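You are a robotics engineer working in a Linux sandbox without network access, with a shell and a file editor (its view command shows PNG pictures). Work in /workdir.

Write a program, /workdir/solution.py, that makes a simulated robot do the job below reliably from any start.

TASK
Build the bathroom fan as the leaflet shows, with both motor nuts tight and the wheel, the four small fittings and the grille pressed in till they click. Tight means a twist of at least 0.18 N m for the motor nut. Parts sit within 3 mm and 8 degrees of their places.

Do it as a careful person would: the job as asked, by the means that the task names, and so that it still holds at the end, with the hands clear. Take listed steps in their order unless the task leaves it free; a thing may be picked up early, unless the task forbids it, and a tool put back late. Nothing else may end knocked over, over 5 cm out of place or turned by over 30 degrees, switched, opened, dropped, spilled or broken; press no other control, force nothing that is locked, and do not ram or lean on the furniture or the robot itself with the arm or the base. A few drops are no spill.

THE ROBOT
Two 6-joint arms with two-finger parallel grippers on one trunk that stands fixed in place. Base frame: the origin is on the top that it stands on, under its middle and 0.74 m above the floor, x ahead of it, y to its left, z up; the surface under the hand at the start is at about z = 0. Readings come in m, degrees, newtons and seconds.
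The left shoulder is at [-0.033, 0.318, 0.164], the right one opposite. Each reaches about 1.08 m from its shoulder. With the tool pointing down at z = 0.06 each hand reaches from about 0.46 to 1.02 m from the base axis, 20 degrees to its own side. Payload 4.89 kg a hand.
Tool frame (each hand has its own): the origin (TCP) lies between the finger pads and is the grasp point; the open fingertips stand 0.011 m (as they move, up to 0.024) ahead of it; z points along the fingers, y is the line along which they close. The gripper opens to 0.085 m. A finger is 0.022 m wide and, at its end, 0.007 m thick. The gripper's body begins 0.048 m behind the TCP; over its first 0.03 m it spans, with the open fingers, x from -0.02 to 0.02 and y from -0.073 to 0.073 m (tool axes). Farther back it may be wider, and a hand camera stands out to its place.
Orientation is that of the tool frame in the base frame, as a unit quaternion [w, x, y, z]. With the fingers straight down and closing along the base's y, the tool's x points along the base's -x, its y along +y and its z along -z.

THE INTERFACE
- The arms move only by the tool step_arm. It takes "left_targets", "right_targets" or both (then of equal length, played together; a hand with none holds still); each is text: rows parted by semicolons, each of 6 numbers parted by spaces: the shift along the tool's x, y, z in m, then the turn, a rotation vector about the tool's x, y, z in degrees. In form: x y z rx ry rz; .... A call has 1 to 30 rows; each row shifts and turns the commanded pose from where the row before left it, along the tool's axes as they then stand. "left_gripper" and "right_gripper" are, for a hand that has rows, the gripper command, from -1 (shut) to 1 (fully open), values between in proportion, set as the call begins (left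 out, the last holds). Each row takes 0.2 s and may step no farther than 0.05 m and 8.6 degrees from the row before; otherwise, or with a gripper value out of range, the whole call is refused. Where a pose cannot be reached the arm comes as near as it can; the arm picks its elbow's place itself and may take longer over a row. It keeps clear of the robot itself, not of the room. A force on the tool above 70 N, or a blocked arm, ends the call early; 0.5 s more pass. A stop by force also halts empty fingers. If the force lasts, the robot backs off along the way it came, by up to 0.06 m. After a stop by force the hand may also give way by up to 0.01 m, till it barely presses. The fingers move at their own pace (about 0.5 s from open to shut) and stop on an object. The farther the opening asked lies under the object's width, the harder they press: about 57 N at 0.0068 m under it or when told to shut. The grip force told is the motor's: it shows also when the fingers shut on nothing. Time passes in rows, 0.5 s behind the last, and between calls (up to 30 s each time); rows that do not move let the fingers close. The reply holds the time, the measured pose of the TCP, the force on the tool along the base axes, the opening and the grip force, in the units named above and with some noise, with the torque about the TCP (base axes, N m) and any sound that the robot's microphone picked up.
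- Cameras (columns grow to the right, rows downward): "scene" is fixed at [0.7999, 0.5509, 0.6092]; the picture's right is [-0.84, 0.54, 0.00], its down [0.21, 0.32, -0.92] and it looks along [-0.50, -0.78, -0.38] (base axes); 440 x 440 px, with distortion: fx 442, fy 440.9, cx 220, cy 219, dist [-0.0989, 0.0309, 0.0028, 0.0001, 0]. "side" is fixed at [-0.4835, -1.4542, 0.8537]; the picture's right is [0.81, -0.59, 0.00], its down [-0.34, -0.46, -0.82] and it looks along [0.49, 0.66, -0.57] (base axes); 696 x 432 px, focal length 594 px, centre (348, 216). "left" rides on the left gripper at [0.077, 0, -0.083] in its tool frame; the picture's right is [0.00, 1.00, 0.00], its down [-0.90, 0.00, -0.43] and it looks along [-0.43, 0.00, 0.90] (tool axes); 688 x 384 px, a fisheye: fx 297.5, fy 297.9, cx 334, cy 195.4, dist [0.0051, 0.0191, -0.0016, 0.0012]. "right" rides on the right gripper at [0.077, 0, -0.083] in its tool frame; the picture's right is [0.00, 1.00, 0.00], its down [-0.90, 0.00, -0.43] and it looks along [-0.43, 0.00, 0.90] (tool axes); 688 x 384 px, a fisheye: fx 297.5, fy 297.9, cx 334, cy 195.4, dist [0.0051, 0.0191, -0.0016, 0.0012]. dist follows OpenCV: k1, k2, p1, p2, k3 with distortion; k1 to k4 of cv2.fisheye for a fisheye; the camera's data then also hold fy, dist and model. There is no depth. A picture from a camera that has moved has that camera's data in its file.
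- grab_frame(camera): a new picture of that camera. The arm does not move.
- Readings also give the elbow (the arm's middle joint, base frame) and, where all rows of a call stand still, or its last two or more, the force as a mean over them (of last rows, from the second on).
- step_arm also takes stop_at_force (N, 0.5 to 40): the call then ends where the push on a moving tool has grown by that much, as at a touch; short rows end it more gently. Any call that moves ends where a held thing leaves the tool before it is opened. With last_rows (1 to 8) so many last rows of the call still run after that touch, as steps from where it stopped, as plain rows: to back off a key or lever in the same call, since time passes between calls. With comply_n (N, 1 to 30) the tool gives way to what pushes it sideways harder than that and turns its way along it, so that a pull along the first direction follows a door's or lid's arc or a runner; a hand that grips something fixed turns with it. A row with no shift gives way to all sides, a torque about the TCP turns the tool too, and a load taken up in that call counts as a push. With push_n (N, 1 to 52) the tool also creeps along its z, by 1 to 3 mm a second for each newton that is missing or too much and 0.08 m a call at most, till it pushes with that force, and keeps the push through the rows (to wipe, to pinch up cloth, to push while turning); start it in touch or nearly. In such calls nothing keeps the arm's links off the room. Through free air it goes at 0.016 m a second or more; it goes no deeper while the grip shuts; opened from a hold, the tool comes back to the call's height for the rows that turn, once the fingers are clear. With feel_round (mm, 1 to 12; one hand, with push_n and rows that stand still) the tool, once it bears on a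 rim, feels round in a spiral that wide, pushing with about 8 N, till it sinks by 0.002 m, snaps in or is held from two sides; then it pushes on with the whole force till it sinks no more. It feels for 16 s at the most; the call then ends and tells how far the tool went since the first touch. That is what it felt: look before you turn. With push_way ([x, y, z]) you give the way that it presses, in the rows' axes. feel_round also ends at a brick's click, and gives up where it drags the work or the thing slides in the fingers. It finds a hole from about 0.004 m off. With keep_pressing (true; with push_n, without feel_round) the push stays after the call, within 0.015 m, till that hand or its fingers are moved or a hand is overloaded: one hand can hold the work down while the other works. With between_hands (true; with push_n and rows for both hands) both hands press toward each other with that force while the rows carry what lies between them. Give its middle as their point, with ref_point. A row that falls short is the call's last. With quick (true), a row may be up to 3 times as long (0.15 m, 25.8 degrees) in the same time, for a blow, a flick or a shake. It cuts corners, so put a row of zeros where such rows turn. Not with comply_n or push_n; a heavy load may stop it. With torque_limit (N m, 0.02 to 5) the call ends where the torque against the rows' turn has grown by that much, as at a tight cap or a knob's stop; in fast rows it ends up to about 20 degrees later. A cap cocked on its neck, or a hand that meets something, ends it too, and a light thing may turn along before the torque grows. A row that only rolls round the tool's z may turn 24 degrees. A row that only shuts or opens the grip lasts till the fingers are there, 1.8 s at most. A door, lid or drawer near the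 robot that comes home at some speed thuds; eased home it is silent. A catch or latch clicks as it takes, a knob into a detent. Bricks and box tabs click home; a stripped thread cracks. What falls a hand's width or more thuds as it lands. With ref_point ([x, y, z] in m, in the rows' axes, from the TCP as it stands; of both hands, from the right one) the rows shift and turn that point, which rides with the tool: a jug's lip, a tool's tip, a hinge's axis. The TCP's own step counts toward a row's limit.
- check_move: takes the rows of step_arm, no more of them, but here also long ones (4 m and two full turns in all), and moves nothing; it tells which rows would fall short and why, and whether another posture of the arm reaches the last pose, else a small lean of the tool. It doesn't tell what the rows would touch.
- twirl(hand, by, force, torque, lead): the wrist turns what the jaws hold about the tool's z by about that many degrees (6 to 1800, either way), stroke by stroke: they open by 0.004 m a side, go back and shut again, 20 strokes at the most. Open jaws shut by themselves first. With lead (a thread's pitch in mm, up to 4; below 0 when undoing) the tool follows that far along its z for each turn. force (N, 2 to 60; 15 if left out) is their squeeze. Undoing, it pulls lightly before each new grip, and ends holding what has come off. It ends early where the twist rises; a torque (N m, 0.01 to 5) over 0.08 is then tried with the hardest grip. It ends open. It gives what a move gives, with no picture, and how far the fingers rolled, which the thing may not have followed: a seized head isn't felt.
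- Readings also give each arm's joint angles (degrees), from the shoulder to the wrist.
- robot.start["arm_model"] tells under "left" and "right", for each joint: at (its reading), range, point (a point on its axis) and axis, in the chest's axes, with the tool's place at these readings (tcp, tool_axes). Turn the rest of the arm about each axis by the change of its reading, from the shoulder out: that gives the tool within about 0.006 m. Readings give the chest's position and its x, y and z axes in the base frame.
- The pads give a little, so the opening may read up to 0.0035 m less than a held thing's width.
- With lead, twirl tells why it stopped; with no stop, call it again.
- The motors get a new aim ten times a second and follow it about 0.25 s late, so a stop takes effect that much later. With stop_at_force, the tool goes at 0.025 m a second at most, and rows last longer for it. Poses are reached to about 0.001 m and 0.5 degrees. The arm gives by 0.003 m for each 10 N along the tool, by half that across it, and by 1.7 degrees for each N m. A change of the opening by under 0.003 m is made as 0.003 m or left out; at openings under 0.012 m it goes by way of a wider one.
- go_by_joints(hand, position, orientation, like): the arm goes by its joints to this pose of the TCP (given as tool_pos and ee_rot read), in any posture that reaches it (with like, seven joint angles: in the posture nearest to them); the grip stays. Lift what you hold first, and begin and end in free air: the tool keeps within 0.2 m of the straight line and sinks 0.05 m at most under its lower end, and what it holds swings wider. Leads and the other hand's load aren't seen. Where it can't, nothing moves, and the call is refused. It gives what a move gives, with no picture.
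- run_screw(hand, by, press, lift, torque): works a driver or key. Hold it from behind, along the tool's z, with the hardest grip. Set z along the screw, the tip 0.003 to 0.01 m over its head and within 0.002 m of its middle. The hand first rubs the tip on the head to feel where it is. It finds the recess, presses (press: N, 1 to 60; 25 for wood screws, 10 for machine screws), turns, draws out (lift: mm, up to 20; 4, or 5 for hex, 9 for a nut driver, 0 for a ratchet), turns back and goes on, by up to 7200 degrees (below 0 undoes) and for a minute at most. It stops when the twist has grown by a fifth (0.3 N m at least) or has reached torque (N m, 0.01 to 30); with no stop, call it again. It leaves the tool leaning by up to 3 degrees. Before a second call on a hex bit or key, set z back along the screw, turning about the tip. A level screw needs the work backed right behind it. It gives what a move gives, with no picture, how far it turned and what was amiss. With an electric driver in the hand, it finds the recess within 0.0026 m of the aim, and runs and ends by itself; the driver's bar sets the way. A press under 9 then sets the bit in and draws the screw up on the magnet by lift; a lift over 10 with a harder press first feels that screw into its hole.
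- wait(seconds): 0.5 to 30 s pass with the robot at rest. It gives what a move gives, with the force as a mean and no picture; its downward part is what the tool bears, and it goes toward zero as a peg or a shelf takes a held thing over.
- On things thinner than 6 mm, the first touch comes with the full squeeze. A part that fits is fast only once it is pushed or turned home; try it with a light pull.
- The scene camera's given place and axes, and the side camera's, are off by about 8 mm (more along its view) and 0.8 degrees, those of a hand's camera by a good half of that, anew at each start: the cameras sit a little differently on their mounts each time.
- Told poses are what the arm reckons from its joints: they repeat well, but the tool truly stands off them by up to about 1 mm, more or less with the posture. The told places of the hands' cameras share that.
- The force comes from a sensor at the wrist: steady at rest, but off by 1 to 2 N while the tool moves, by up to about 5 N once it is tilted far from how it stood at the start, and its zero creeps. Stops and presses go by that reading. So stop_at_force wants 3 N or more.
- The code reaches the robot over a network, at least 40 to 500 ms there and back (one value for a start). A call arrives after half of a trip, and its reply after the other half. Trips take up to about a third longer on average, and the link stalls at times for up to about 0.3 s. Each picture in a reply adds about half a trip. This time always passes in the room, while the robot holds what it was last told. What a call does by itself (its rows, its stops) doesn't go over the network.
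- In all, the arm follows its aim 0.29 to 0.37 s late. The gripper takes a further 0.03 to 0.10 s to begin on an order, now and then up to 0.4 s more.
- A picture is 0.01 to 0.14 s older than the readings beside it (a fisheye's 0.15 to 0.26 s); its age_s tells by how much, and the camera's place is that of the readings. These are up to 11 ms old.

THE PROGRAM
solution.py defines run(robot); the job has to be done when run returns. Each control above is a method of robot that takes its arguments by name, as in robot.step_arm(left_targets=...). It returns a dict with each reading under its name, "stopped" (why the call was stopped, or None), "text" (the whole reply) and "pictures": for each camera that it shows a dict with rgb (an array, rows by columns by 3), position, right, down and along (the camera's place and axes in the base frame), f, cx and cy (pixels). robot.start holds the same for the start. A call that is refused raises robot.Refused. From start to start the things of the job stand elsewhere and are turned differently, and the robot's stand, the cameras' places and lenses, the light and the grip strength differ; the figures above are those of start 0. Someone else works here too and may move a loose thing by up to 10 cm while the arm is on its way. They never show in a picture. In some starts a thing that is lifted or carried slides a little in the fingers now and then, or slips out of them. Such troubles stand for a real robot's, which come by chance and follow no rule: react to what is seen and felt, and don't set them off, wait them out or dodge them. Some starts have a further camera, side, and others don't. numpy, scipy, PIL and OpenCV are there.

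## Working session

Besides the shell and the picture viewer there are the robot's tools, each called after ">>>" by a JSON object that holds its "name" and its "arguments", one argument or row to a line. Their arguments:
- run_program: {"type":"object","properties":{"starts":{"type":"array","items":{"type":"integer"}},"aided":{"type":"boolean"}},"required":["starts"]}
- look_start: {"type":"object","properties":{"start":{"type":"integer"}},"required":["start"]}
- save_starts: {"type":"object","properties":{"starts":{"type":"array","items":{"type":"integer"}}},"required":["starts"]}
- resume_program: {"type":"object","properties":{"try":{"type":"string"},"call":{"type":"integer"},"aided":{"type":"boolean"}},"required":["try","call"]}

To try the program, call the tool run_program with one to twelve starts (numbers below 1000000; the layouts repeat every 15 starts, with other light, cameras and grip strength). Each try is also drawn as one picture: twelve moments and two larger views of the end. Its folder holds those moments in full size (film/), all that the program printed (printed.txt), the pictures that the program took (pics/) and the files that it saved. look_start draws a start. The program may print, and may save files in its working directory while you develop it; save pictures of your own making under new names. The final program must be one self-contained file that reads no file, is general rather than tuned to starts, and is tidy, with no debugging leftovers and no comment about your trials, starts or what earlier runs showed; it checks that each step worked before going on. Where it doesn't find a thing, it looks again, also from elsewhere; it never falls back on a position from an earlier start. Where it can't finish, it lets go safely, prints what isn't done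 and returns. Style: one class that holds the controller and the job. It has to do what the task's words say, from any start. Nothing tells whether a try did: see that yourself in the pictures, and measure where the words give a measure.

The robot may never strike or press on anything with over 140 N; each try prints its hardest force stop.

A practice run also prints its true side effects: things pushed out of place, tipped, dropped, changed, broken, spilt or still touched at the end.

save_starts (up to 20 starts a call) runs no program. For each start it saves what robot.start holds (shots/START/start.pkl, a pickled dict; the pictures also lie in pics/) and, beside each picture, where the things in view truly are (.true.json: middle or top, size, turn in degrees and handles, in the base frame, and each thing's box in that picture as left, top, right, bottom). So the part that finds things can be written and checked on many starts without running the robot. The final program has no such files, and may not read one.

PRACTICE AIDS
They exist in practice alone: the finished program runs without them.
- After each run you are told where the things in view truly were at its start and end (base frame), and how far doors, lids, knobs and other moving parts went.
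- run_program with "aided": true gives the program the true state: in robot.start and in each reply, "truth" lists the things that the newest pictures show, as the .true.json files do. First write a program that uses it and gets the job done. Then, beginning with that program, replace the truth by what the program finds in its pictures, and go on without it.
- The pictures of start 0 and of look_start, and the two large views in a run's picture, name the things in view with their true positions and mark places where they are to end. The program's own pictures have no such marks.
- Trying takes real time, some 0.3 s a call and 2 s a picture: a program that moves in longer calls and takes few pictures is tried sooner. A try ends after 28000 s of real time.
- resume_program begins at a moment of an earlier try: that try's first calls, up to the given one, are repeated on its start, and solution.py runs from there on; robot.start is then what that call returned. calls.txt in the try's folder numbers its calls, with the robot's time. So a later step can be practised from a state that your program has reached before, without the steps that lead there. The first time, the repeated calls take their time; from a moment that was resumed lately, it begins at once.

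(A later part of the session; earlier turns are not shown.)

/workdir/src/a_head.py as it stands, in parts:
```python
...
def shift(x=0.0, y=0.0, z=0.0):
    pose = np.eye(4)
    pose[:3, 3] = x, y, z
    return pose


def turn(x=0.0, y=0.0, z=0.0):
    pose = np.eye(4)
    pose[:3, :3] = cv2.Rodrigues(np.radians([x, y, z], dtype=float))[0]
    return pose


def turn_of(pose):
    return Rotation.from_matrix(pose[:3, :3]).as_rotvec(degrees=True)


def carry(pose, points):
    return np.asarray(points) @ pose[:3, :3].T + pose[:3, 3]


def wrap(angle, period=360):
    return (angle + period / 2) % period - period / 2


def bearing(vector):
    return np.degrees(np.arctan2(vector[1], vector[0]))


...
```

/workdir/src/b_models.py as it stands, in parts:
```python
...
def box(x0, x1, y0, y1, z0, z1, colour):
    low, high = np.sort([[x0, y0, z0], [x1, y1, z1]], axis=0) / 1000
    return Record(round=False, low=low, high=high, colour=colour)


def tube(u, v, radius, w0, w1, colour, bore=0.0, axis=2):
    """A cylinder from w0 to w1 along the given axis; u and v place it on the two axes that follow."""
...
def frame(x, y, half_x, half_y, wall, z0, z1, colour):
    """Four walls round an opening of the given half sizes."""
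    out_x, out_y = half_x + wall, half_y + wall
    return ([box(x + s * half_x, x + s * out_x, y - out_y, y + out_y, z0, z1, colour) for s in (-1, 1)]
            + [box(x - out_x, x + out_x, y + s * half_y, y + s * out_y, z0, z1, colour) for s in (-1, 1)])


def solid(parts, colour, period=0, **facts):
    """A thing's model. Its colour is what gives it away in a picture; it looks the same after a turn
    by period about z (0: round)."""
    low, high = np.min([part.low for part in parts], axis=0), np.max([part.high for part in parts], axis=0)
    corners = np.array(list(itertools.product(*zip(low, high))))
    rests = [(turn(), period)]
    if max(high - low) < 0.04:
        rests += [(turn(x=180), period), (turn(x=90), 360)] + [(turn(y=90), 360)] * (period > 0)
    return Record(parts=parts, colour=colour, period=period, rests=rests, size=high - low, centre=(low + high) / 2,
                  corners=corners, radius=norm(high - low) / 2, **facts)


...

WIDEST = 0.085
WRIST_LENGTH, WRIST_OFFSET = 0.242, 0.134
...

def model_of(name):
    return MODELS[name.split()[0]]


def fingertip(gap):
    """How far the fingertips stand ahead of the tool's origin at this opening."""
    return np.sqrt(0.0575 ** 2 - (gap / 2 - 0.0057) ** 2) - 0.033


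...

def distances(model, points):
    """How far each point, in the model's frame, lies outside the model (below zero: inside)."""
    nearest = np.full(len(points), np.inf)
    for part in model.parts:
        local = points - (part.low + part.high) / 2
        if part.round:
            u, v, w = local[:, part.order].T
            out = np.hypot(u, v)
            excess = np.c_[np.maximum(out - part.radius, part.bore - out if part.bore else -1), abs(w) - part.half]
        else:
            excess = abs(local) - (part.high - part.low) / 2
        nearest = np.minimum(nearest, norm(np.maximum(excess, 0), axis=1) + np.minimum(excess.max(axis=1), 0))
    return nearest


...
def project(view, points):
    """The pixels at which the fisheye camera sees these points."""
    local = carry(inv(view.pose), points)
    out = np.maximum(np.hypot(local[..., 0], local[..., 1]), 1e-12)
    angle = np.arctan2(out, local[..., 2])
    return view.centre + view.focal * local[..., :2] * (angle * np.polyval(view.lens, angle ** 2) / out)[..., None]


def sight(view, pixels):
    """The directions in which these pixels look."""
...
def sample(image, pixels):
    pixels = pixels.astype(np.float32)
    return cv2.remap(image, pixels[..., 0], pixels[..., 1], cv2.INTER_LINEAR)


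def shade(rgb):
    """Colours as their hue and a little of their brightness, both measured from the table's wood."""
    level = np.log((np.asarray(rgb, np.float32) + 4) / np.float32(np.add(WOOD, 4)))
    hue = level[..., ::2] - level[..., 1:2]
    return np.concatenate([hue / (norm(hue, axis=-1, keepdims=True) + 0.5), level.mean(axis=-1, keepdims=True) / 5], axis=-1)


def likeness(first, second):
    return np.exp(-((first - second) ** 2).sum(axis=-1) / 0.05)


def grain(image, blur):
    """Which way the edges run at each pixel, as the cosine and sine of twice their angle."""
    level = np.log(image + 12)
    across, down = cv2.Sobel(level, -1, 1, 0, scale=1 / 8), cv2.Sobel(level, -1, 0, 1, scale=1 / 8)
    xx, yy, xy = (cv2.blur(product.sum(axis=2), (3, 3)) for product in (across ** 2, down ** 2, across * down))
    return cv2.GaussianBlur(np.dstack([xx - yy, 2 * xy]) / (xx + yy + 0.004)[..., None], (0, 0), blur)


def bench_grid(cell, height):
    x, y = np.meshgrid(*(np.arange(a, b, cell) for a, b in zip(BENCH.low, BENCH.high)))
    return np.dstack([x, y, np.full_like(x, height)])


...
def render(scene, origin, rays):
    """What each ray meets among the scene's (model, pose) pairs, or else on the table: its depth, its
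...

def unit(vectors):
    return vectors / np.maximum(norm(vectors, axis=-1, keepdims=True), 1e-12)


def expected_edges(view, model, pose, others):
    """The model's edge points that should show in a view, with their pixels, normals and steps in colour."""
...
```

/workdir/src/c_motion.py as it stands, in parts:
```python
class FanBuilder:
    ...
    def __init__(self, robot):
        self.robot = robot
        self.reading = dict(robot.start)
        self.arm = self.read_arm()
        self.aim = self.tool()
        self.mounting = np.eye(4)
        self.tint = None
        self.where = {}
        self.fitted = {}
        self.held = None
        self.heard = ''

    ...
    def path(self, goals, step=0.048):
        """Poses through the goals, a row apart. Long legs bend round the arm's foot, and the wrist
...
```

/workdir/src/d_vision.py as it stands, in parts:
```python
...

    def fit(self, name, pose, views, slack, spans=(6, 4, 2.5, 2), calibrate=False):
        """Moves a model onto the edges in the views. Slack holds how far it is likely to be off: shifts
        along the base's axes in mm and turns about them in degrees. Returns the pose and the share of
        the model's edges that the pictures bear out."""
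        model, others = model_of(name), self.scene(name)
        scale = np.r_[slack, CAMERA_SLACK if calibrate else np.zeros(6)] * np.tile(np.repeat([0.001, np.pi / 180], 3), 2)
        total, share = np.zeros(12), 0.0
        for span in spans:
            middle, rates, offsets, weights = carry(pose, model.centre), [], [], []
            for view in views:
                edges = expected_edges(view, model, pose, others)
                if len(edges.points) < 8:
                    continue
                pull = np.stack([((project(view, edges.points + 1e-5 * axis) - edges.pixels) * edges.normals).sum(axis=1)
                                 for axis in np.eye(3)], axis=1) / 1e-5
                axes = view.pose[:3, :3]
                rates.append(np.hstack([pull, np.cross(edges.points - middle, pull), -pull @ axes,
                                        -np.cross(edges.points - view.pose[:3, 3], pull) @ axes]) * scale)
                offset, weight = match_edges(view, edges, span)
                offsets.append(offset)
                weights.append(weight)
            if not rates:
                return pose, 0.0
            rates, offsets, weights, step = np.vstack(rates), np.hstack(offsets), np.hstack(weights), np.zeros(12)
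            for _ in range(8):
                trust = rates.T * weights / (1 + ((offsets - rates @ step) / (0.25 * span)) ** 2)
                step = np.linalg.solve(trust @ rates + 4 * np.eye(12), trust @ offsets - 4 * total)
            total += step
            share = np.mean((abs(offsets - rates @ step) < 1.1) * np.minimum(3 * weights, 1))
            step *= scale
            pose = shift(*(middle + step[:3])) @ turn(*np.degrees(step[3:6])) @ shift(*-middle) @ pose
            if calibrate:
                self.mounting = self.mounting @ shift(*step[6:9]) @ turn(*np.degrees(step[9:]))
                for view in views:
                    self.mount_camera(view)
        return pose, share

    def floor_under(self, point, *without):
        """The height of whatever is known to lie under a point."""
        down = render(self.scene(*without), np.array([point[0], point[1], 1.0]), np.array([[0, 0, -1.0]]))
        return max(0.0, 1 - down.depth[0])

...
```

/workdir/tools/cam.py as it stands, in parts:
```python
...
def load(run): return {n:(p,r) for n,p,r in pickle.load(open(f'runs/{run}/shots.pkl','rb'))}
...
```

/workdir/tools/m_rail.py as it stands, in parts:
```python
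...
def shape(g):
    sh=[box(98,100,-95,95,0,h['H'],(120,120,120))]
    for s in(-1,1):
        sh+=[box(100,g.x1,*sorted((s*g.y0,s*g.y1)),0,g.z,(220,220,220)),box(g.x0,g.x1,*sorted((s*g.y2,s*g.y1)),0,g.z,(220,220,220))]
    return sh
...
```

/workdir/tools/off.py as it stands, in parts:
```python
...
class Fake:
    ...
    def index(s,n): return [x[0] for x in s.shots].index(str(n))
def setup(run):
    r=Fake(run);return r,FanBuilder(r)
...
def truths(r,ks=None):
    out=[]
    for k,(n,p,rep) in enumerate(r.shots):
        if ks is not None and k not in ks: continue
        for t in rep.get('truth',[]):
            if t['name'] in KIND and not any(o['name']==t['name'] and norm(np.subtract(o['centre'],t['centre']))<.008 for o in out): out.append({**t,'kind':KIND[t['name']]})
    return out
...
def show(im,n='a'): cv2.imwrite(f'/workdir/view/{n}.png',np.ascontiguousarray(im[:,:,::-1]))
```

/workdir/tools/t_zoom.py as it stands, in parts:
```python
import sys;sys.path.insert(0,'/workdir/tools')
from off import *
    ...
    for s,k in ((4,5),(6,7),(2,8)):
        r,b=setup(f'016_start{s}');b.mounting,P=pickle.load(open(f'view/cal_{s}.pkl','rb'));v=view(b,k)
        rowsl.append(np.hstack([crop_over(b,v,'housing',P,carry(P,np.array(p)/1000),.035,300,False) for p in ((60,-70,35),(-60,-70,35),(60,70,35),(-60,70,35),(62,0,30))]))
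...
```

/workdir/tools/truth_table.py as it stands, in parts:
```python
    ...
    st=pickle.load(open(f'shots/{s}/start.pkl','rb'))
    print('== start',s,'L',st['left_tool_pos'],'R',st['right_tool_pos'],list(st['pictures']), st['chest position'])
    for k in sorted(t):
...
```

```bash
cd /workdir && python3 - <<'EOF'
s=open('src/b_models.py').read()
a=s.index("def solid("); b=s.index("WIDEST = ")
s=s[:a]+'''def solid(parts, colour, period=0, handle=(0, 0, 0), bite=0, widths=(), seats=()):
    """A thing's model. Its colour is what gives it away in a picture, and it looks the same after a turn
    by period about z (0: round). The fingertips go a bite past its handle; widths tells how wide it is there
    across y and across x. Its seats are its places in the housing."""
    low, high = np.min([part.low for part in parts], axis=0), np.max([part.high for part in parts], axis=0)
    rests = [(turn(), period), (turn(x=180), period), (turn(x=90), 360),
             (turn(y=90), 360), (turn(y=-90), 360)][:3 + period // 180]
    yaws = range(0, 360, 90 if period else 15)
    return Record(parts=parts, colour=colour, period=period, size=high - low, centre=(low + high) / 2, top=high[2],
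                  corners=np.array(list(itertools.product(*zip(low, high)))), radius=norm(high - low) / 2,
                  rests=rests if min(high[:2] - low[:2]) < 0.08 else rests[:1],
                  handle=np.divide(handle, 1000), bite=bite / 1000, seats=[shift(*np.divide(seat, 1000)) for seat in seats],
                  widths={yaw: width / 1000 for yaw, width in zip(yaws, itertools.cycle(widths)) if width})


def moved(part, offset):
    return Record(**{**vars(part), 'low': part.low + offset, 'high': part.high + offset})


WOOD, RIM, PLANK = (165, 140, 100), (186, 140, 92), (207, 180, 132)
WHITE, STEEL, GREY = (216, 214, 200), (162, 165, 162), (122, 127, 126)
SLATE, BLACK = (68, 68, 65), (33, 33, 31)
RED, ORANGE, COPPER = (204, 82, 62), (226, 102, 38), (160, 96, 58)
YELLOW, BRASS, BLUE = (225, 174, 42), (208, 161, 68), (66, 99, 162)

MODELS = {
    'housing': solid(
        frame(0, 0, 97.6, 92.6, 2.4, 0, 82, GREY) + [box(-100, 100, -95, 95, 0, 3, GREY)]
        + [tube(0, 40.5, 31, 97.3, 100.3, BLACK, axis=0),
           box(38.5, 81.5, -87.5, -52.5, 3, 40, BLACK), tube(60, -70, 12.6, 46, 49, WHITE, bore=8.5),
           box(-81.5, -38.5, -87.5, -52.5, 3, 40, BLACK), *frame(-60, -70, 12.5, 10.5, 3, 40, 49, WHITE),
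           box(38.5, 81.5, 52.5, 87.5, 3, 40, BLACK), *frame(60, 70, 18.5, 10.5, 3, 40, 49, BLUE),
           box(-81.5, -38.5, 52.5, 91.5, 3, 40, BLACK), tube(-60, 72, 16.2, 40, 49, BLACK, bore=13)]
        + [part for s in (-1, 1) for part in (
            tube(62 * s, 0, 9, 3, 20, STEEL), tube(62 * s, 0, 3, 20, 45, STEEL),
            box(100, 109, 43.5 * s, 49 * s, 0, 60, GREY), box(107, 109, 37.5 * s, 49 * s, 0, 60, GREY))],
        GREY, 360),
    'board': solid(frame(0, 0, 129, 144, 6, 0, 12, RIM) + [box(-130, 130, -145, 145, 0, 6, PLANK)], PLANK, 180),
    'foot': solid([tube(0, 0, 75, 0, 20, SLATE), tube(0, 0, 60, 20, 230, SLATE)], SLATE),
    'mount': solid([tube(0, 0, 11, 0, 12, RED, bore=3.5)], RED,
                   handle=(0, 0, 8), bite=5, widths=[22], seats=[(-62, 0, 20), (62, 0, 20)]),
    'motor': solid(
        [box(-28, 28, -18, 18, 0, 38, SLATE), box(-75, 75, -14, 14, 24, 26, STEEL),
         box(-16, 16, -26, 26, 4, 34, COPPER), tube(0, 0, 9, 38, 45, STEEL), tube(0, 0, 3, 45, 64, STEEL),
         tube(-62, 0, 4, 25, 26.1, SLATE), tube(62, 0, 4, 25, 26.1, SLATE)], GREY, 180,
        handle=(0, 0, 26), bite=10, widths=[52, 0], seats=[(0, 0, 8)]),
    'nut': solid([tube(0, 0, 12.9, 0, 15, BRASS), tube(0, 0, 3, -0.05, 15.05, BLACK)], BRASS,
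                 handle=(0, 0, 11.5), bite=4, widths=[25.8], seats=[(-62, 0, 34.5), (62, 0, 34.5)]),
    'wheel': solid(
        [tube(0, 0, 50, 0, 2.5, WHITE), tube(0, 0, 49, 2.5, 20, STEEL, bore=42), tube(0, 0, 50, 20, 22.5, WHITE, bore=46),
         tube(0, 0, 9, 2.5, 26, WHITE), tube(0, 0, 3, 25, 26.05, SLATE)], WHITE,
        handle=(0, 0, 20), bite=8, widths=[18], seats=[(0, 0, 54)]),
    'gland': solid([tube(0, 0, 12, 9, 28, ORANGE, bore=5.5), tube(0, 0, 8, 0, 9, ORANGE)], ORANGE,
                   handle=(0, 0, 20), bite=5, widths=[24], seats=[(60, -70, 40)]),
    'receptacle': solid(
        [box(-12, 12, -10, 10, 0, 30, WHITE)] + [box(5.5 * s, 7 * s, -3.5, 3.5, 29, 30.05, BLACK) for s in (-1, 1)],
        WHITE, 180, handle=(0, 0, 20), bite=5, widths=[20, 24], seats=[(-60, -70, 40)]),
    'sensor': solid([box(-18, 18, -10, 10, 0, 30, BLUE), tube(0, 0, 5, 30, 32, WHITE)], BLUE, 180,
                    handle=(0, 0, 20), bite=5, widths=[20, 36], seats=[(60, 70, 40)]),
    'capacitor': solid([tube(0, 0, 12.5, 0, 36, YELLOW), tube(0, 0, 9, 36, 37, BLACK)], YELLOW,
                       handle=(0, 0, 24), bite=5, widths=[25], seats=[(-60, 72, 40)]),
    'collar': solid(
        [box(-21, -17, -42, 42, 0, 76, SLATE), tube(0, 38, 34, -17, 21, SLATE, axis=0),
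         box(-6, 19.5, -4, 4, 70, 90, SLATE), tube(0, 38, 30.6, -21.1, -20, STEEL, axis=0)], SLATE, 360,
        handle=(6.75, 0, 82), bite=6, widths=[8, 0], seats=[(122.3, 0, 3)]),
    'grille': solid(
        [box(-111, 111, -106, 106, 7, 14, WHITE), box(-97, 97, -92, 92, 0, 7, WHITE), tube(0, 0, 20, 14, 32, WHITE),
         tube(0, 0, 12, 32, 33, STEEL)] + [box(-90, 90, 73.3 * s, 76.7 * s, 13, 14.05, SLATE) for s in (-1, 1)],
        WHITE, 180, handle=(0, 0, 24), bite=7, widths=[40], seats=[(0, 0, 75)]),
}

'''+s[b:]
s=s.replace('''def model_of(name):
    return MODELS[name.split()[0]]
''','''def kind_of(name):
    return name.split()[0]
''')
open('src/b_models.py','w').write(s)
s=open('src/c_motion.py').read()
s=s.replace('''        self.where = {}
        self.fitted = {}
''','''        self.models = {name: MODELS[kind_of(name)] for name in ('foot', 'housing', *BOARDS, *STEPS)}
        self.where = {'foot': shift(*self.arm.foot)}
        self.fitted = []
''')
open('src/c_motion.py','w').write(s)
s=open('src/b_models.py').read()
s=s.replace('''WIDEST = ''','''STEPS = ('mount 1', 'mount 2', 'motor', 'nut 1', 'nut 2', 'wheel',
         'gland', 'receptacle', 'sensor', 'capacitor', 'collar', 'grille')
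BOARDS = {'board 1': 'grille', 'board 2': 'motor'}

WIDEST = ''',1)
s=s.replace('''def unit(vectors):''','''def at_rest(model, pose, floor):
    """The nearest pose in which the model lies flat at this height."""
    middle = carry(pose, model.centre)
    if not model.period:
        pose = pose @ turn(z=bearing(pose[2, :2]) - 90)
    rest = max((rest for rest, _ in model.rests), key=lambda rest: rest[2, :3] @ pose[2, :3])
    if model.period and rest[2, :3] @ pose[2, :3] < 0.5:
        return at_rest(model, pose @ shift(*model.centre) @ turn(z=180) @ shift(*-model.centre), floor)
    pose = turn(z=turn_angle(pose @ inv(rest))) @ rest @ shift(*-model.centre)
    return shift(middle[0], middle[1], floor - carry(pose, model.corners)[:, 2].min()) @ pose


def unit(vectors):''')
open('src/b_models.py','w').write(s)
EOF
grep -n "model_of" src/*.py tools/off.py tools/t_zoom.py
```

```text
src/d_vision.py:37:        return [(model_of(name), pose) for name, pose in self.where.items() if name not in without]
src/d_vision.py:43:        model, others = model_of(name), self.scene(name)
src/d_vision.py:83:        model, scene, found = model_of(name), self.scene(name), []
src/d_vision.py:109:        model, tried = model_of(name), []
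src/d_vision.py:134:        model, marks = model_of(name), []
src/d_vision.py:146:        model = model_of(name)
tools/off.py:31:        e=expected_edges(v,model_of(n),b.where[n],b.scene(n))
tools/t_zoom.py:13:    m=model_of(name);im,to=crop(v,carry(pose,m.centre) if p is None else p,half,size);raw=im.copy()
```

```bash
cd /workdir && python3 - <<'EOF'
s=open('src/b_models.py').read()
a=s.index("def solid("); b=s.index("def moved(")
s=s[:a]+'''def solid(parts, colour, period=0, tipped=(), handle=(0, 0, 0), bite=0, widths=(), seats=()):
    """A thing's model. Its colour is what gives it away in a picture, and it looks the same after a turn
    by period about z (0: round). Tipped lists the turns about x and y in which it may lie, other than upright.
    The fingertips go a bite past its handle, where it has the given widths across y and across x.
    Its seats are its places in the housing."""
    low, high = np.min([part.low for part in parts], axis=0), np.max([part.high for part in parts], axis=0)
    yaws = range(0, 360, 90 if period else 15)
    return Record(parts=parts, colour=colour, period=period, size=high - low, centre=(low + high) / 2, top=high[2],
                  corners=np.array(list(itertools.product(*zip(low, high)))), radius=norm(high - low) / 2,
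                  rests=[turn(*angles) for angles in [(0, 0), *tipped]], handle=np.divide(handle, 1000), bite=bite / 1000,
                  widths={yaw: width / 1000 for yaw, width in zip(yaws, itertools.cycle(widths)) if width},
                  seats=[shift(*np.divide(seat, 1000)) for seat in seats])


'''+s[b:]
s=s.replace('''YELLOW, BRASS, BLUE = (225, 174, 42), (208, 161, 68), (66, 99, 162)
''','''YELLOW, BRASS, BLUE = (225, 174, 42), (208, 161, 68), (66, 99, 162)
ON_HEAD, ON_SIDE, ON_FRONT, ON_BACK = (180, 0), (90, 0), (0, 90), (0, -90)
''')
s=s.replace("bore=3.5)], RED,","bore=3.5)], RED, 0, [ON_SIDE],").replace("SLATE)], GREY, 180,","SLATE)], GREY, 180, [ON_SIDE],").replace("BLACK)], BRASS,","BLACK)], BRASS, 0, [ON_SIDE],")
s=s.replace("ORANGE)], ORANGE,","ORANGE)], ORANGE, 0, [ON_HEAD, ON_SIDE],").replace("WHITE, 180, handle=(0, 0, 20)","WHITE, 180, [ON_HEAD, ON_SIDE, ON_FRONT], handle=(0, 0, 20)")
s=s.replace("WHITE)], BLUE, 180,","WHITE)], BLUE, 180, [ON_HEAD, ON_SIDE, ON_FRONT],").replace("BLACK)], YELLOW,","BLACK)], YELLOW, 0, [ON_HEAD, ON_SIDE],").replace("SLATE, 360,\n        handle=(6.75","SLATE, 360,\n        [ON_FRONT, ON_BACK], handle=(6.75")
a=s.index("def at_rest("); b=s.index("def unit(")
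s=s[:a]+s[b:]
s=s.replace('''def fingertip(gap):''','''def respun(model, pose):
    """A round model's pose, spun about its own axis till its x is level."""
    return pose if model.period else pose @ turn(z=bearing(pose[2, :2]) - 90)


def at_rest(model, pose, floor):
    """The nearest pose in which the model lies flat on a floor of this height."""
    middle, pose = carry(pose, model.centre), respun(model, pose).copy()
    axis = abs(pose[2, :3]).argmax()
    upright = Rotation.align_vectors([0, 0, np.sign(pose[2, axis])], pose[:3, axis])[0]
    pose[:3, :3] = upright.as_matrix() @ pose[:3, :3]
    corners = carry(pose, model.corners)
    return shift(*(middle - corners.mean(axis=0))[:2], floor - corners[:, 2].min()) @ pose


def tilt_of(pose):
    return np.degrees(np.arccos(np.clip(pose[2, 2], -1, 1)))


def fingertip(gap):''')
s=s.replace('''def distances(model, points):
    """How far each point, in the model's frame, lies outside the model (below zero: inside)."""
    nearest = np.full(len(points), np.inf)
''','''def distances(model, points):
    """How far each point, in the model's frame, lies outside each of its parts (below zero: inside)."""
    gaps = []
''').replace('''        nearest = np.minimum(nearest, norm(np.maximum(excess, 0), axis=1) + np.minimum(excess.max(axis=1), 0))
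    return nearest
''','''        gaps.append(norm(np.maximum(excess, 0), axis=1) + np.minimum(excess.max(axis=1), 0))
    return np.array(gaps)
''')
open('src/b_models.py','w').write(s)

s=open('src/d_vision.py').read()
s=s[:s.index("    def floor_under")]
s=s.replace("model_of(name)","self.models[name]")
s=s.replace('''    def fit(self, name, pose, views, slack, spans=(6, 4, 2.5, 2), calibrate=False):
        """Moves a model onto the edges in the views. Slack holds how far it is likely to be off: shifts
        along the base's axes in mm and turns about them in degrees. Returns the pose and the share of
        the model's edges that the pictures bear out."""''','''    def fit(self, name, pose, views, slack, spans=(6, 4, 2.5, 2), axes=np.eye(3), calibrate=False):
        """Moves a model onto the edges in the views. Slack holds how far it is likely to be off: shifts
        along the axes in mm and turns about them in degrees. Returns the pose and the share of the model's
        edges that the pictures bear out."""''')
s=s.replace('''                axes = view.pose[:3, :3]
                rates.append(np.hstack([pull, np.cross(edges.points - middle, pull), -pull @ axes,
                                        -np.cross(edges.points - view.pose[:3, 3], pull) @ axes]) * scale)''','''                camera = view.pose[:3, :3]
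                rates.append(np.hstack([pull @ axes, np.cross(edges.points - middle, pull) @ axes, -pull @ camera,
                                        -np.cross(edges.points - view.pose[:3, 3], pull) @ camera]) * scale)''')
s=s.replace('''shift(*(middle + step[:3])) @ turn(*np.degrees(step[3:6])) @ shift(*-middle) @ pose''','''shift(*(middle + axes @ step[:3])) @ turn(*np.degrees(axes @ step[3:6])) @ shift(*-middle) @ pose''')
s+='''    def centre(self, name):
        return carry(self.where[name], self.models[name].centre)

    def floor_under(self, name, point):
        """The height of what a thing at this point rests on."""
        if kind_of(name) in ('housing', 'board'):
            return 0.0
        below = render(self.scene(name), np.add(point, (0, 0, 0.004)), np.array([[0, 0, -1.0]]))
        return max(0.0, point[2] + 0.004 - below.depth[0])

    def views_of(self, name, pose, views, count=3):
        """The views that show most of a thing at this pose."""
        model = self.models[name]
        points = carry(pose, np.vstack([model.corners, (model.corners + model.centre) / 2]))

        def worth(view):
            shown = sample(view.clear, project(view, points)[None]).mean()
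            return shown ** 2 / norm(points.mean(axis=0) - view.pose[:3, 3]) ** 2
        ranked = sorted(views, key=worth, reverse=True)
        return [view for view in ranked[:count] if worth(view) >= 0.25 * worth(ranked[0])]

    def seeds(self, name, views):
        """Places where the views show the thing's colour and nothing known accounts for it, best first."""
        model, scene = self.models[name], self.scene(name)
        grid = bench_grid(np.sqrt(model.size[0] * model.size[1]) / 9, model.centre[2])
        origins = np.array([view.pose[:3, 3] for view in views])
        rays = unit(grid - origins[:, None, None])
        pixels = [project(view, grid) for view in views]
        worth = np.array([sample(view.clear, seen) > 0.99 for view, seen in zip(views, pixels)]) * (-rays[..., 2] - 0.5)
        best, gain = worth.argmax(axis=0), np.zeros(grid.shape[:2])
        for number, view in enumerate(views):
            shades = sample(view.shades, pixels[number])
            like = likeness(shades, shade(np.multiply(model.colour, 0.85)))
            some = (best == number) & (worth[number] > 0) & (like > 0.15)
            known = render(scene, origins[number], rays[number][some])
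            explained = likeness(shades[some], shade(known.colour * known.light[:, None])) * (known.owner >= 0)
            gain[some] = like[some] * (1 - explained)
        strength = cv2.GaussianBlur(gain, (0, 0), 2.8) - 0.8 * cv2.GaussianBlur(gain, (0, 0), 7)
        peaks = np.argwhere(((strength == cv2.dilate(strength, np.ones((7, 7)))) & (strength > 0.04))[1:-1, 1:-1]) + 1
        points = []
        for peak in sorted(map(tuple, peaks), key=lambda peak: -strength[peak]):
            origin, ray = origins[best[peak]], rays[best[peak]][peak]
            floor = max(0, origin[2] + ray[2] * render(scene, origin, ray[None]).depth[0]) if model.radius < 0.03 else 0
            points.append(origin + ray * (floor + model.centre[2] - origin[2]) / ray[2])
        return points

    def sweep(self, name, point, views):
        """Tries the model at rest round a point, every way up and every way round. Returns the poses
        whose edges suit the views best."""
        model, tried = self.models[name], []
        views = self.views_of(name, shift(*(point - model.centre)), views, 2)
        step, floor = 0.001 + model.radius / 28, self.floor_under(name, point)
        moves = np.array(list(itertools.product(np.arange(-8, 9) * step, np.arange(-8, 9) * step, [0])))
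        flows = [grain(view.image, max(1, 0.5 * step * view.focal[0] / norm(point - view.pose[:3, 3]))) for view in views]
        for rest in model.rests:
            period = max(model.period, 1) if abs(rest[2, 2]) > 0.5 else 360
            for yaw in range(0, period, 15 if model.radius < 0.07 else 6):
                pose = at_rest(model, shift(*point) @ turn(z=yaw) @ rest @ shift(*-model.centre), floor)
                merit, count = np.zeros(len(moves)), 20
                for view, flow in zip(views, flows):
                    edges = expected_edges(view, model, pose, [])
                    if len(edges.points):
                        every = len(edges.points) // 150 + 1
                        across, down = edges.normals[::every].T
                        seen = sample(flow, project(view, edges.points[::every] + moves[:, None]))
                        merit += every * (seen[..., 0] @ (across ** 2 - down ** 2) + seen[..., 1] @ (2 * across * down))
                        count += len(edges.points)
                tried.append((merit.max() / count, shift(*moves[merit.argmax()]) @ pose))
        chosen = []
        for _, pose in sorted(tried, key=lambda item: -item[0]):
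            if len(chosen) < 6 and all(norm(turn_of(inv(pose) @ other)) > 35 for other in chosen):
                chosen.append(pose)
        return chosen

    def colour_match(self, name, pose, views):
        """How well the views have the model's colours where it would show."""
        model, marks = self.models[name], [[0]]
        for view in views:
            outline = project(view, carry(pose, model.corners))
            pixels = np.dstack(np.meshgrid(*np.linspace(outline.min(axis=0), outline.max(axis=0), 36).T))
            seen = render([(model, pose)] + self.scene(name), view.pose[:3, 3], sight(view, pixels).reshape(-1, 3))
            shown = (seen.owner == 0) & (sample(view.clear, pixels).ravel() > 0.99)
            marks.append(likeness(sample(view.shades, pixels).reshape(-1, 3), shade(seen.colour * seen.light[:, None]))[shown])
        return np.hstack(marks).mean()

    def appraise(self, name, pose, views):
        """Fits a thing that lies loose, flat if that suits the views and else leaning. Returns a merit and the pose."""
        model, views = self.models[name], self.views_of(name, pose, views)
        spans = (8, 6, 4, 2.5, 2) if model.radius > 0.05 else (5, 3.5, 2.5, 2)
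        flat = at_rest(model, pose, self.floor_under(name, carry(pose, model.centre)))
        best, share = self.fit(name, flat, views, (5, 5, 0, 0, 0, 8), spans)
        if 0.35 < share < 0.8 and len(views) > 1 and model.seats:
            leaning, better = self.fit(name, pose, views, (5, 5, 5, 25, 25, 25), (6, 5, 4, 3, 2.5, 2, 2))
            if better > share + 0.1:
                best, share = respun(model, leaning), better - 0.05
        middle = carry(best, model.centre)
        for other, place in self.where.items():
            if other != name and distances(self.models[other], carry(inv(place), [middle])).min() < 0.3 * min(model.size):
                return 0.0, best
        colours = self.colour_match(name, best, views)
        return share * min(1, colours / 0.4) + 0.2 * (colours - 0.6), best

    def find(self, name, views, points=None):
        """Looks for a thing in the views, at the given points or wherever its colour shows, and notes its place."""
        self.where.pop(name, None)
        merit, pose = 0.0, None
        for point in (self.seeds(name, views) if points is None else points)[:6]:
            if merit < 0.75:
                options = [self.appraise(name, guess, views) for guess in self.sweep(name, point, views)]
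                merit, pose = max(options + [(merit, pose)], key=lambda option: option[0])
                self.trace(name, point, options)
        if merit > 0.6:
            self.where[name] = pose
        return name in self.where
'''
open('src/d_vision.py','w').write(s)
for f in ('tools/off.py','tools/t_zoom.py'):
    s=open(f).read().replace('model_of(n)','b.models[n]').replace('model_of(name)','b.models[name]');open(f,'w').write(s)
EOF
cat > tools/t_find.py <<'EOF'
import sys;sys.path.insert(0,'/workdir/tools')
from off import *
for s in map(int,sys.argv[1].split(',')):
    r,b=setup(f'016_start{s}');b.mounting,P=pickle.load(open(f'view/cal_{s}.pkl','rb'));V=[view(b,k) for k in range(9)];T=truths(r);print('== start',s)
    b.where['housing']=P;out=[]
    def trace(name,point,H):
        m=b.models[name];kind=kind_of(name);H=sorted(H,key=lambda h:-h[0]);q,P=H[0]
        d=min([(norm(carry(P,m.centre)-t['centre']),k) for k,t in enumerate(T) if t['kind']==kind] or [(9,0)]);t=T[d[1]];tilt=tilt_of(P)
        out.append(('*%.1f t%.0f/%.0f y%.0f '%(d[0]*1e3,tilt,t.get('tilt',0),wrap(bearing(P[:3,0])-t['yaw'],m.period or 1e-3)) if d[0]<.02 else '')+'%.2f'%q+(' (%.2f)'%H[1][0] if len(H)>1 and d[0]<.02 else ''))
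    b.trace=trace
    for name in ['grille','board 1','motor','board 2','wheel','collar','sensor','capacitor','receptacle','gland','mount 1','mount 2','nut 1','nut 2']:
        t0=time.time();out.clear()
        ok=b.find(name,V,[b.centre(BOARDS[name])] if name in BOARDS and BOARDS[name] in b.where else None)
        print('%-11s'%name,'%.1fs'%(time.time()-t0),'' if ok else 'MISSING',' | '.join(out))
EOF
export OMP_NUM_THREADS=1 OPENBLAS_NUM_THREADS=1; python3 tools/t_find.py 1,4 > /tmp/a.txt & python3 tools/t_find.py 7,8 > /tmp/b.txt; wait; cat /tmp/a.txt /tmp/b.txt
```

```text
== start 1
grille      1.5s  *1.2 t0/0 y0 0.97 (0.50)
board 1     0.8s MISSING *1.2 t0/0 y0 0.00 (0.00)
motor       10.6s  0.39 | *0.5 t3/0 y0 0.73 (0.33) | 0.17 | 0.00 | -0.00 | 0.47
board 2     0.7s  *0.2 t0/0 y0 0.92 (0.50)
wheel       0.5s  *1.4 t0/0 y-0 0.83
collar      0.7s  *1.2 t0/0 y1 0.93 (0.65)
sensor      1.0s  *1.5 t180/0 y0 0.80 (0.78)
capacitor   0.5s  *0.6 t90/90 y0 1.01 (0.97)
receptacle  1.2s  *0.9 t90/90 y1 0.99 (0.96)
gland       0.6s  *1.0 t0/0 y-0 0.94 (0.60)
mount 1     0.5s  *0.1 t0/0 y0 0.96 (0.73)
mount 2     0.4s  *1.5 t0/0 y0 0.90 (0.65)
nut 1       2.3s  *0.5 t0/0 y0 0.68 (0.58) | *1.9 t6/0 y-0 0.73 (0.65) | 0.47 | 0.49 | 0.48
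nut 2       2.6s  *0.5 t0/0 y0 0.68 (0.58) | *13.6 t0/0 y-0 0.38 (0.36) | 0.47 | 0.49 | 0.48
== start 4
grille      1.1s  *1.8 t1/0 y-0 0.87 (0.35)
board 1     0.8s MISSING *1.5 t0/0 y-0 0.00 (0.00)
motor       3.0s  0.28 | *2.8 t1/0 y-0 0.79 (0.28)
board 2     0.7s  *2.4 t0/0 y-0 0.84 (0.26)
wheel       0.4s  *2.7 t0/0 y0 0.84
collar      1.3s  0.28 | *1.4 t0/0 y-1 0.83 (0.28)
sensor      1.0s  *5.3 t178/0 y-1 0.93 (0.85)
capacitor   0.6s  *3.3 t90/90 y-0 0.95 (0.94)
receptacle  1.2s  *2.4 t86/90 y-1 0.89 (0.75)
gland       0.7s  *2.6 t0/0 y0 0.83 (0.55)
mount 1     0.7s  *0.7 t4/0 y0 0.93 (0.71)
mount 2     0.6s  *0.1 t0/0 y0 0.93 (0.68)
nut 1       2.3s  *1.8 t0/0 y0 0.68 (0.48) | *1.3 t6/0 y-0 0.70 (0.50) | 0.40 | 0.35
nut 2       2.1s  *1.8 t0/0 y0 0.68 (0.48) | *14.2 t0/0 y0 0.27 (0.26) | 0.40 | 0.35
== start 7
grille      1.5s  *0.7 t0/0 y-0 0.98 (0.58)
board 1     0.7s MISSING *0.8 t0/0 y-1 0.00 (0.00)
motor       4.4s  0.37 | *0.3 t0/0 y0 0.80 (0.40)
board 2     0.8s  *0.2 t0/0 y0 0.99 (0.44)
wheel       0.2s  *0.5 t0/0 y-0 0.87
collar      1.8s  *0.1 t0/0 y1 0.89 (0.43)
sensor      1.1s  *4.0 t180/0 y-0 0.94 (0.88)
capacitor   0.7s  *0.5 t90/90 y-0 0.98 (0.91)
receptacle  1.0s  *0.1 t90/90 y-0 1.03 (1.01)
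gland       0.6s  *0.5 t0/0 y-0 0.95 (0.60)
mount 1     0.5s  *0.6 t0/0 y-0 1.02 (0.75)
mount 2     0.5s  *1.4 t0/0 y-0 1.02 (0.67)
nut 1       1.3s  *2.5 t0/30 y-0 0.69 (0.67) | *1.7 t4/0 y-0 0.76 (0.71)
nut 2       2.5s  *2.5 t0/30 y-0 0.69 (0.67) | *15.5 t104/0 y0 0.53 (0.51) | 0.55 | 0.51
== start 8
grille      1.0s  *3.3 t0/0 y-0 0.83 (0.36)
board 1     0.6s MISSING *0.8 t0/0 y-1 0.00 (0.00)
motor       11.4s  0.36 | *1.5 t1/0 y-0 0.71 (0.35) | 0.10 | 0.42 | 0.07 | 0.00
board 2     0.8s  *0.8 t0/0 y-0 0.79 (0.38)
wheel       0.5s  *2.5 t0/0 y0 0.75
collar      1.3s  *2.2 t0/0 y-0 0.88 (0.33)
sensor      6.4s  *2.6 t90/90 y-1 0.69 (0.67) | 0.30 | 0.37 | 0.03 | 0.10 | 0.16
capacitor   1.2s  0.05 | *1.3 t0/0 y0 0.78 (0.68)
receptacle  1.4s  *1.6 t86/90 y-0 0.83 (0.81)
gland       0.7s  *0.8 t0/0 y0 0.76 (0.50)
mount 1     0.5s  *2.3 t0/0 y0 0.85 (0.68)
mount 2     0.5s  *1.9 t0/0 y0 0.77 (0.65)
nut 1       1.9s  *5.8 t90/0 y-0 0.55 (0.55) | 0.35 | *2.9 t4/0 y0 0.72 (0.61)
nut 2       1.8s MISSING *5.8 t90/0 y-0 0.55 (0.55) | 0.35 | *13.2 t0/0 y0 0.22 (0.16)
```

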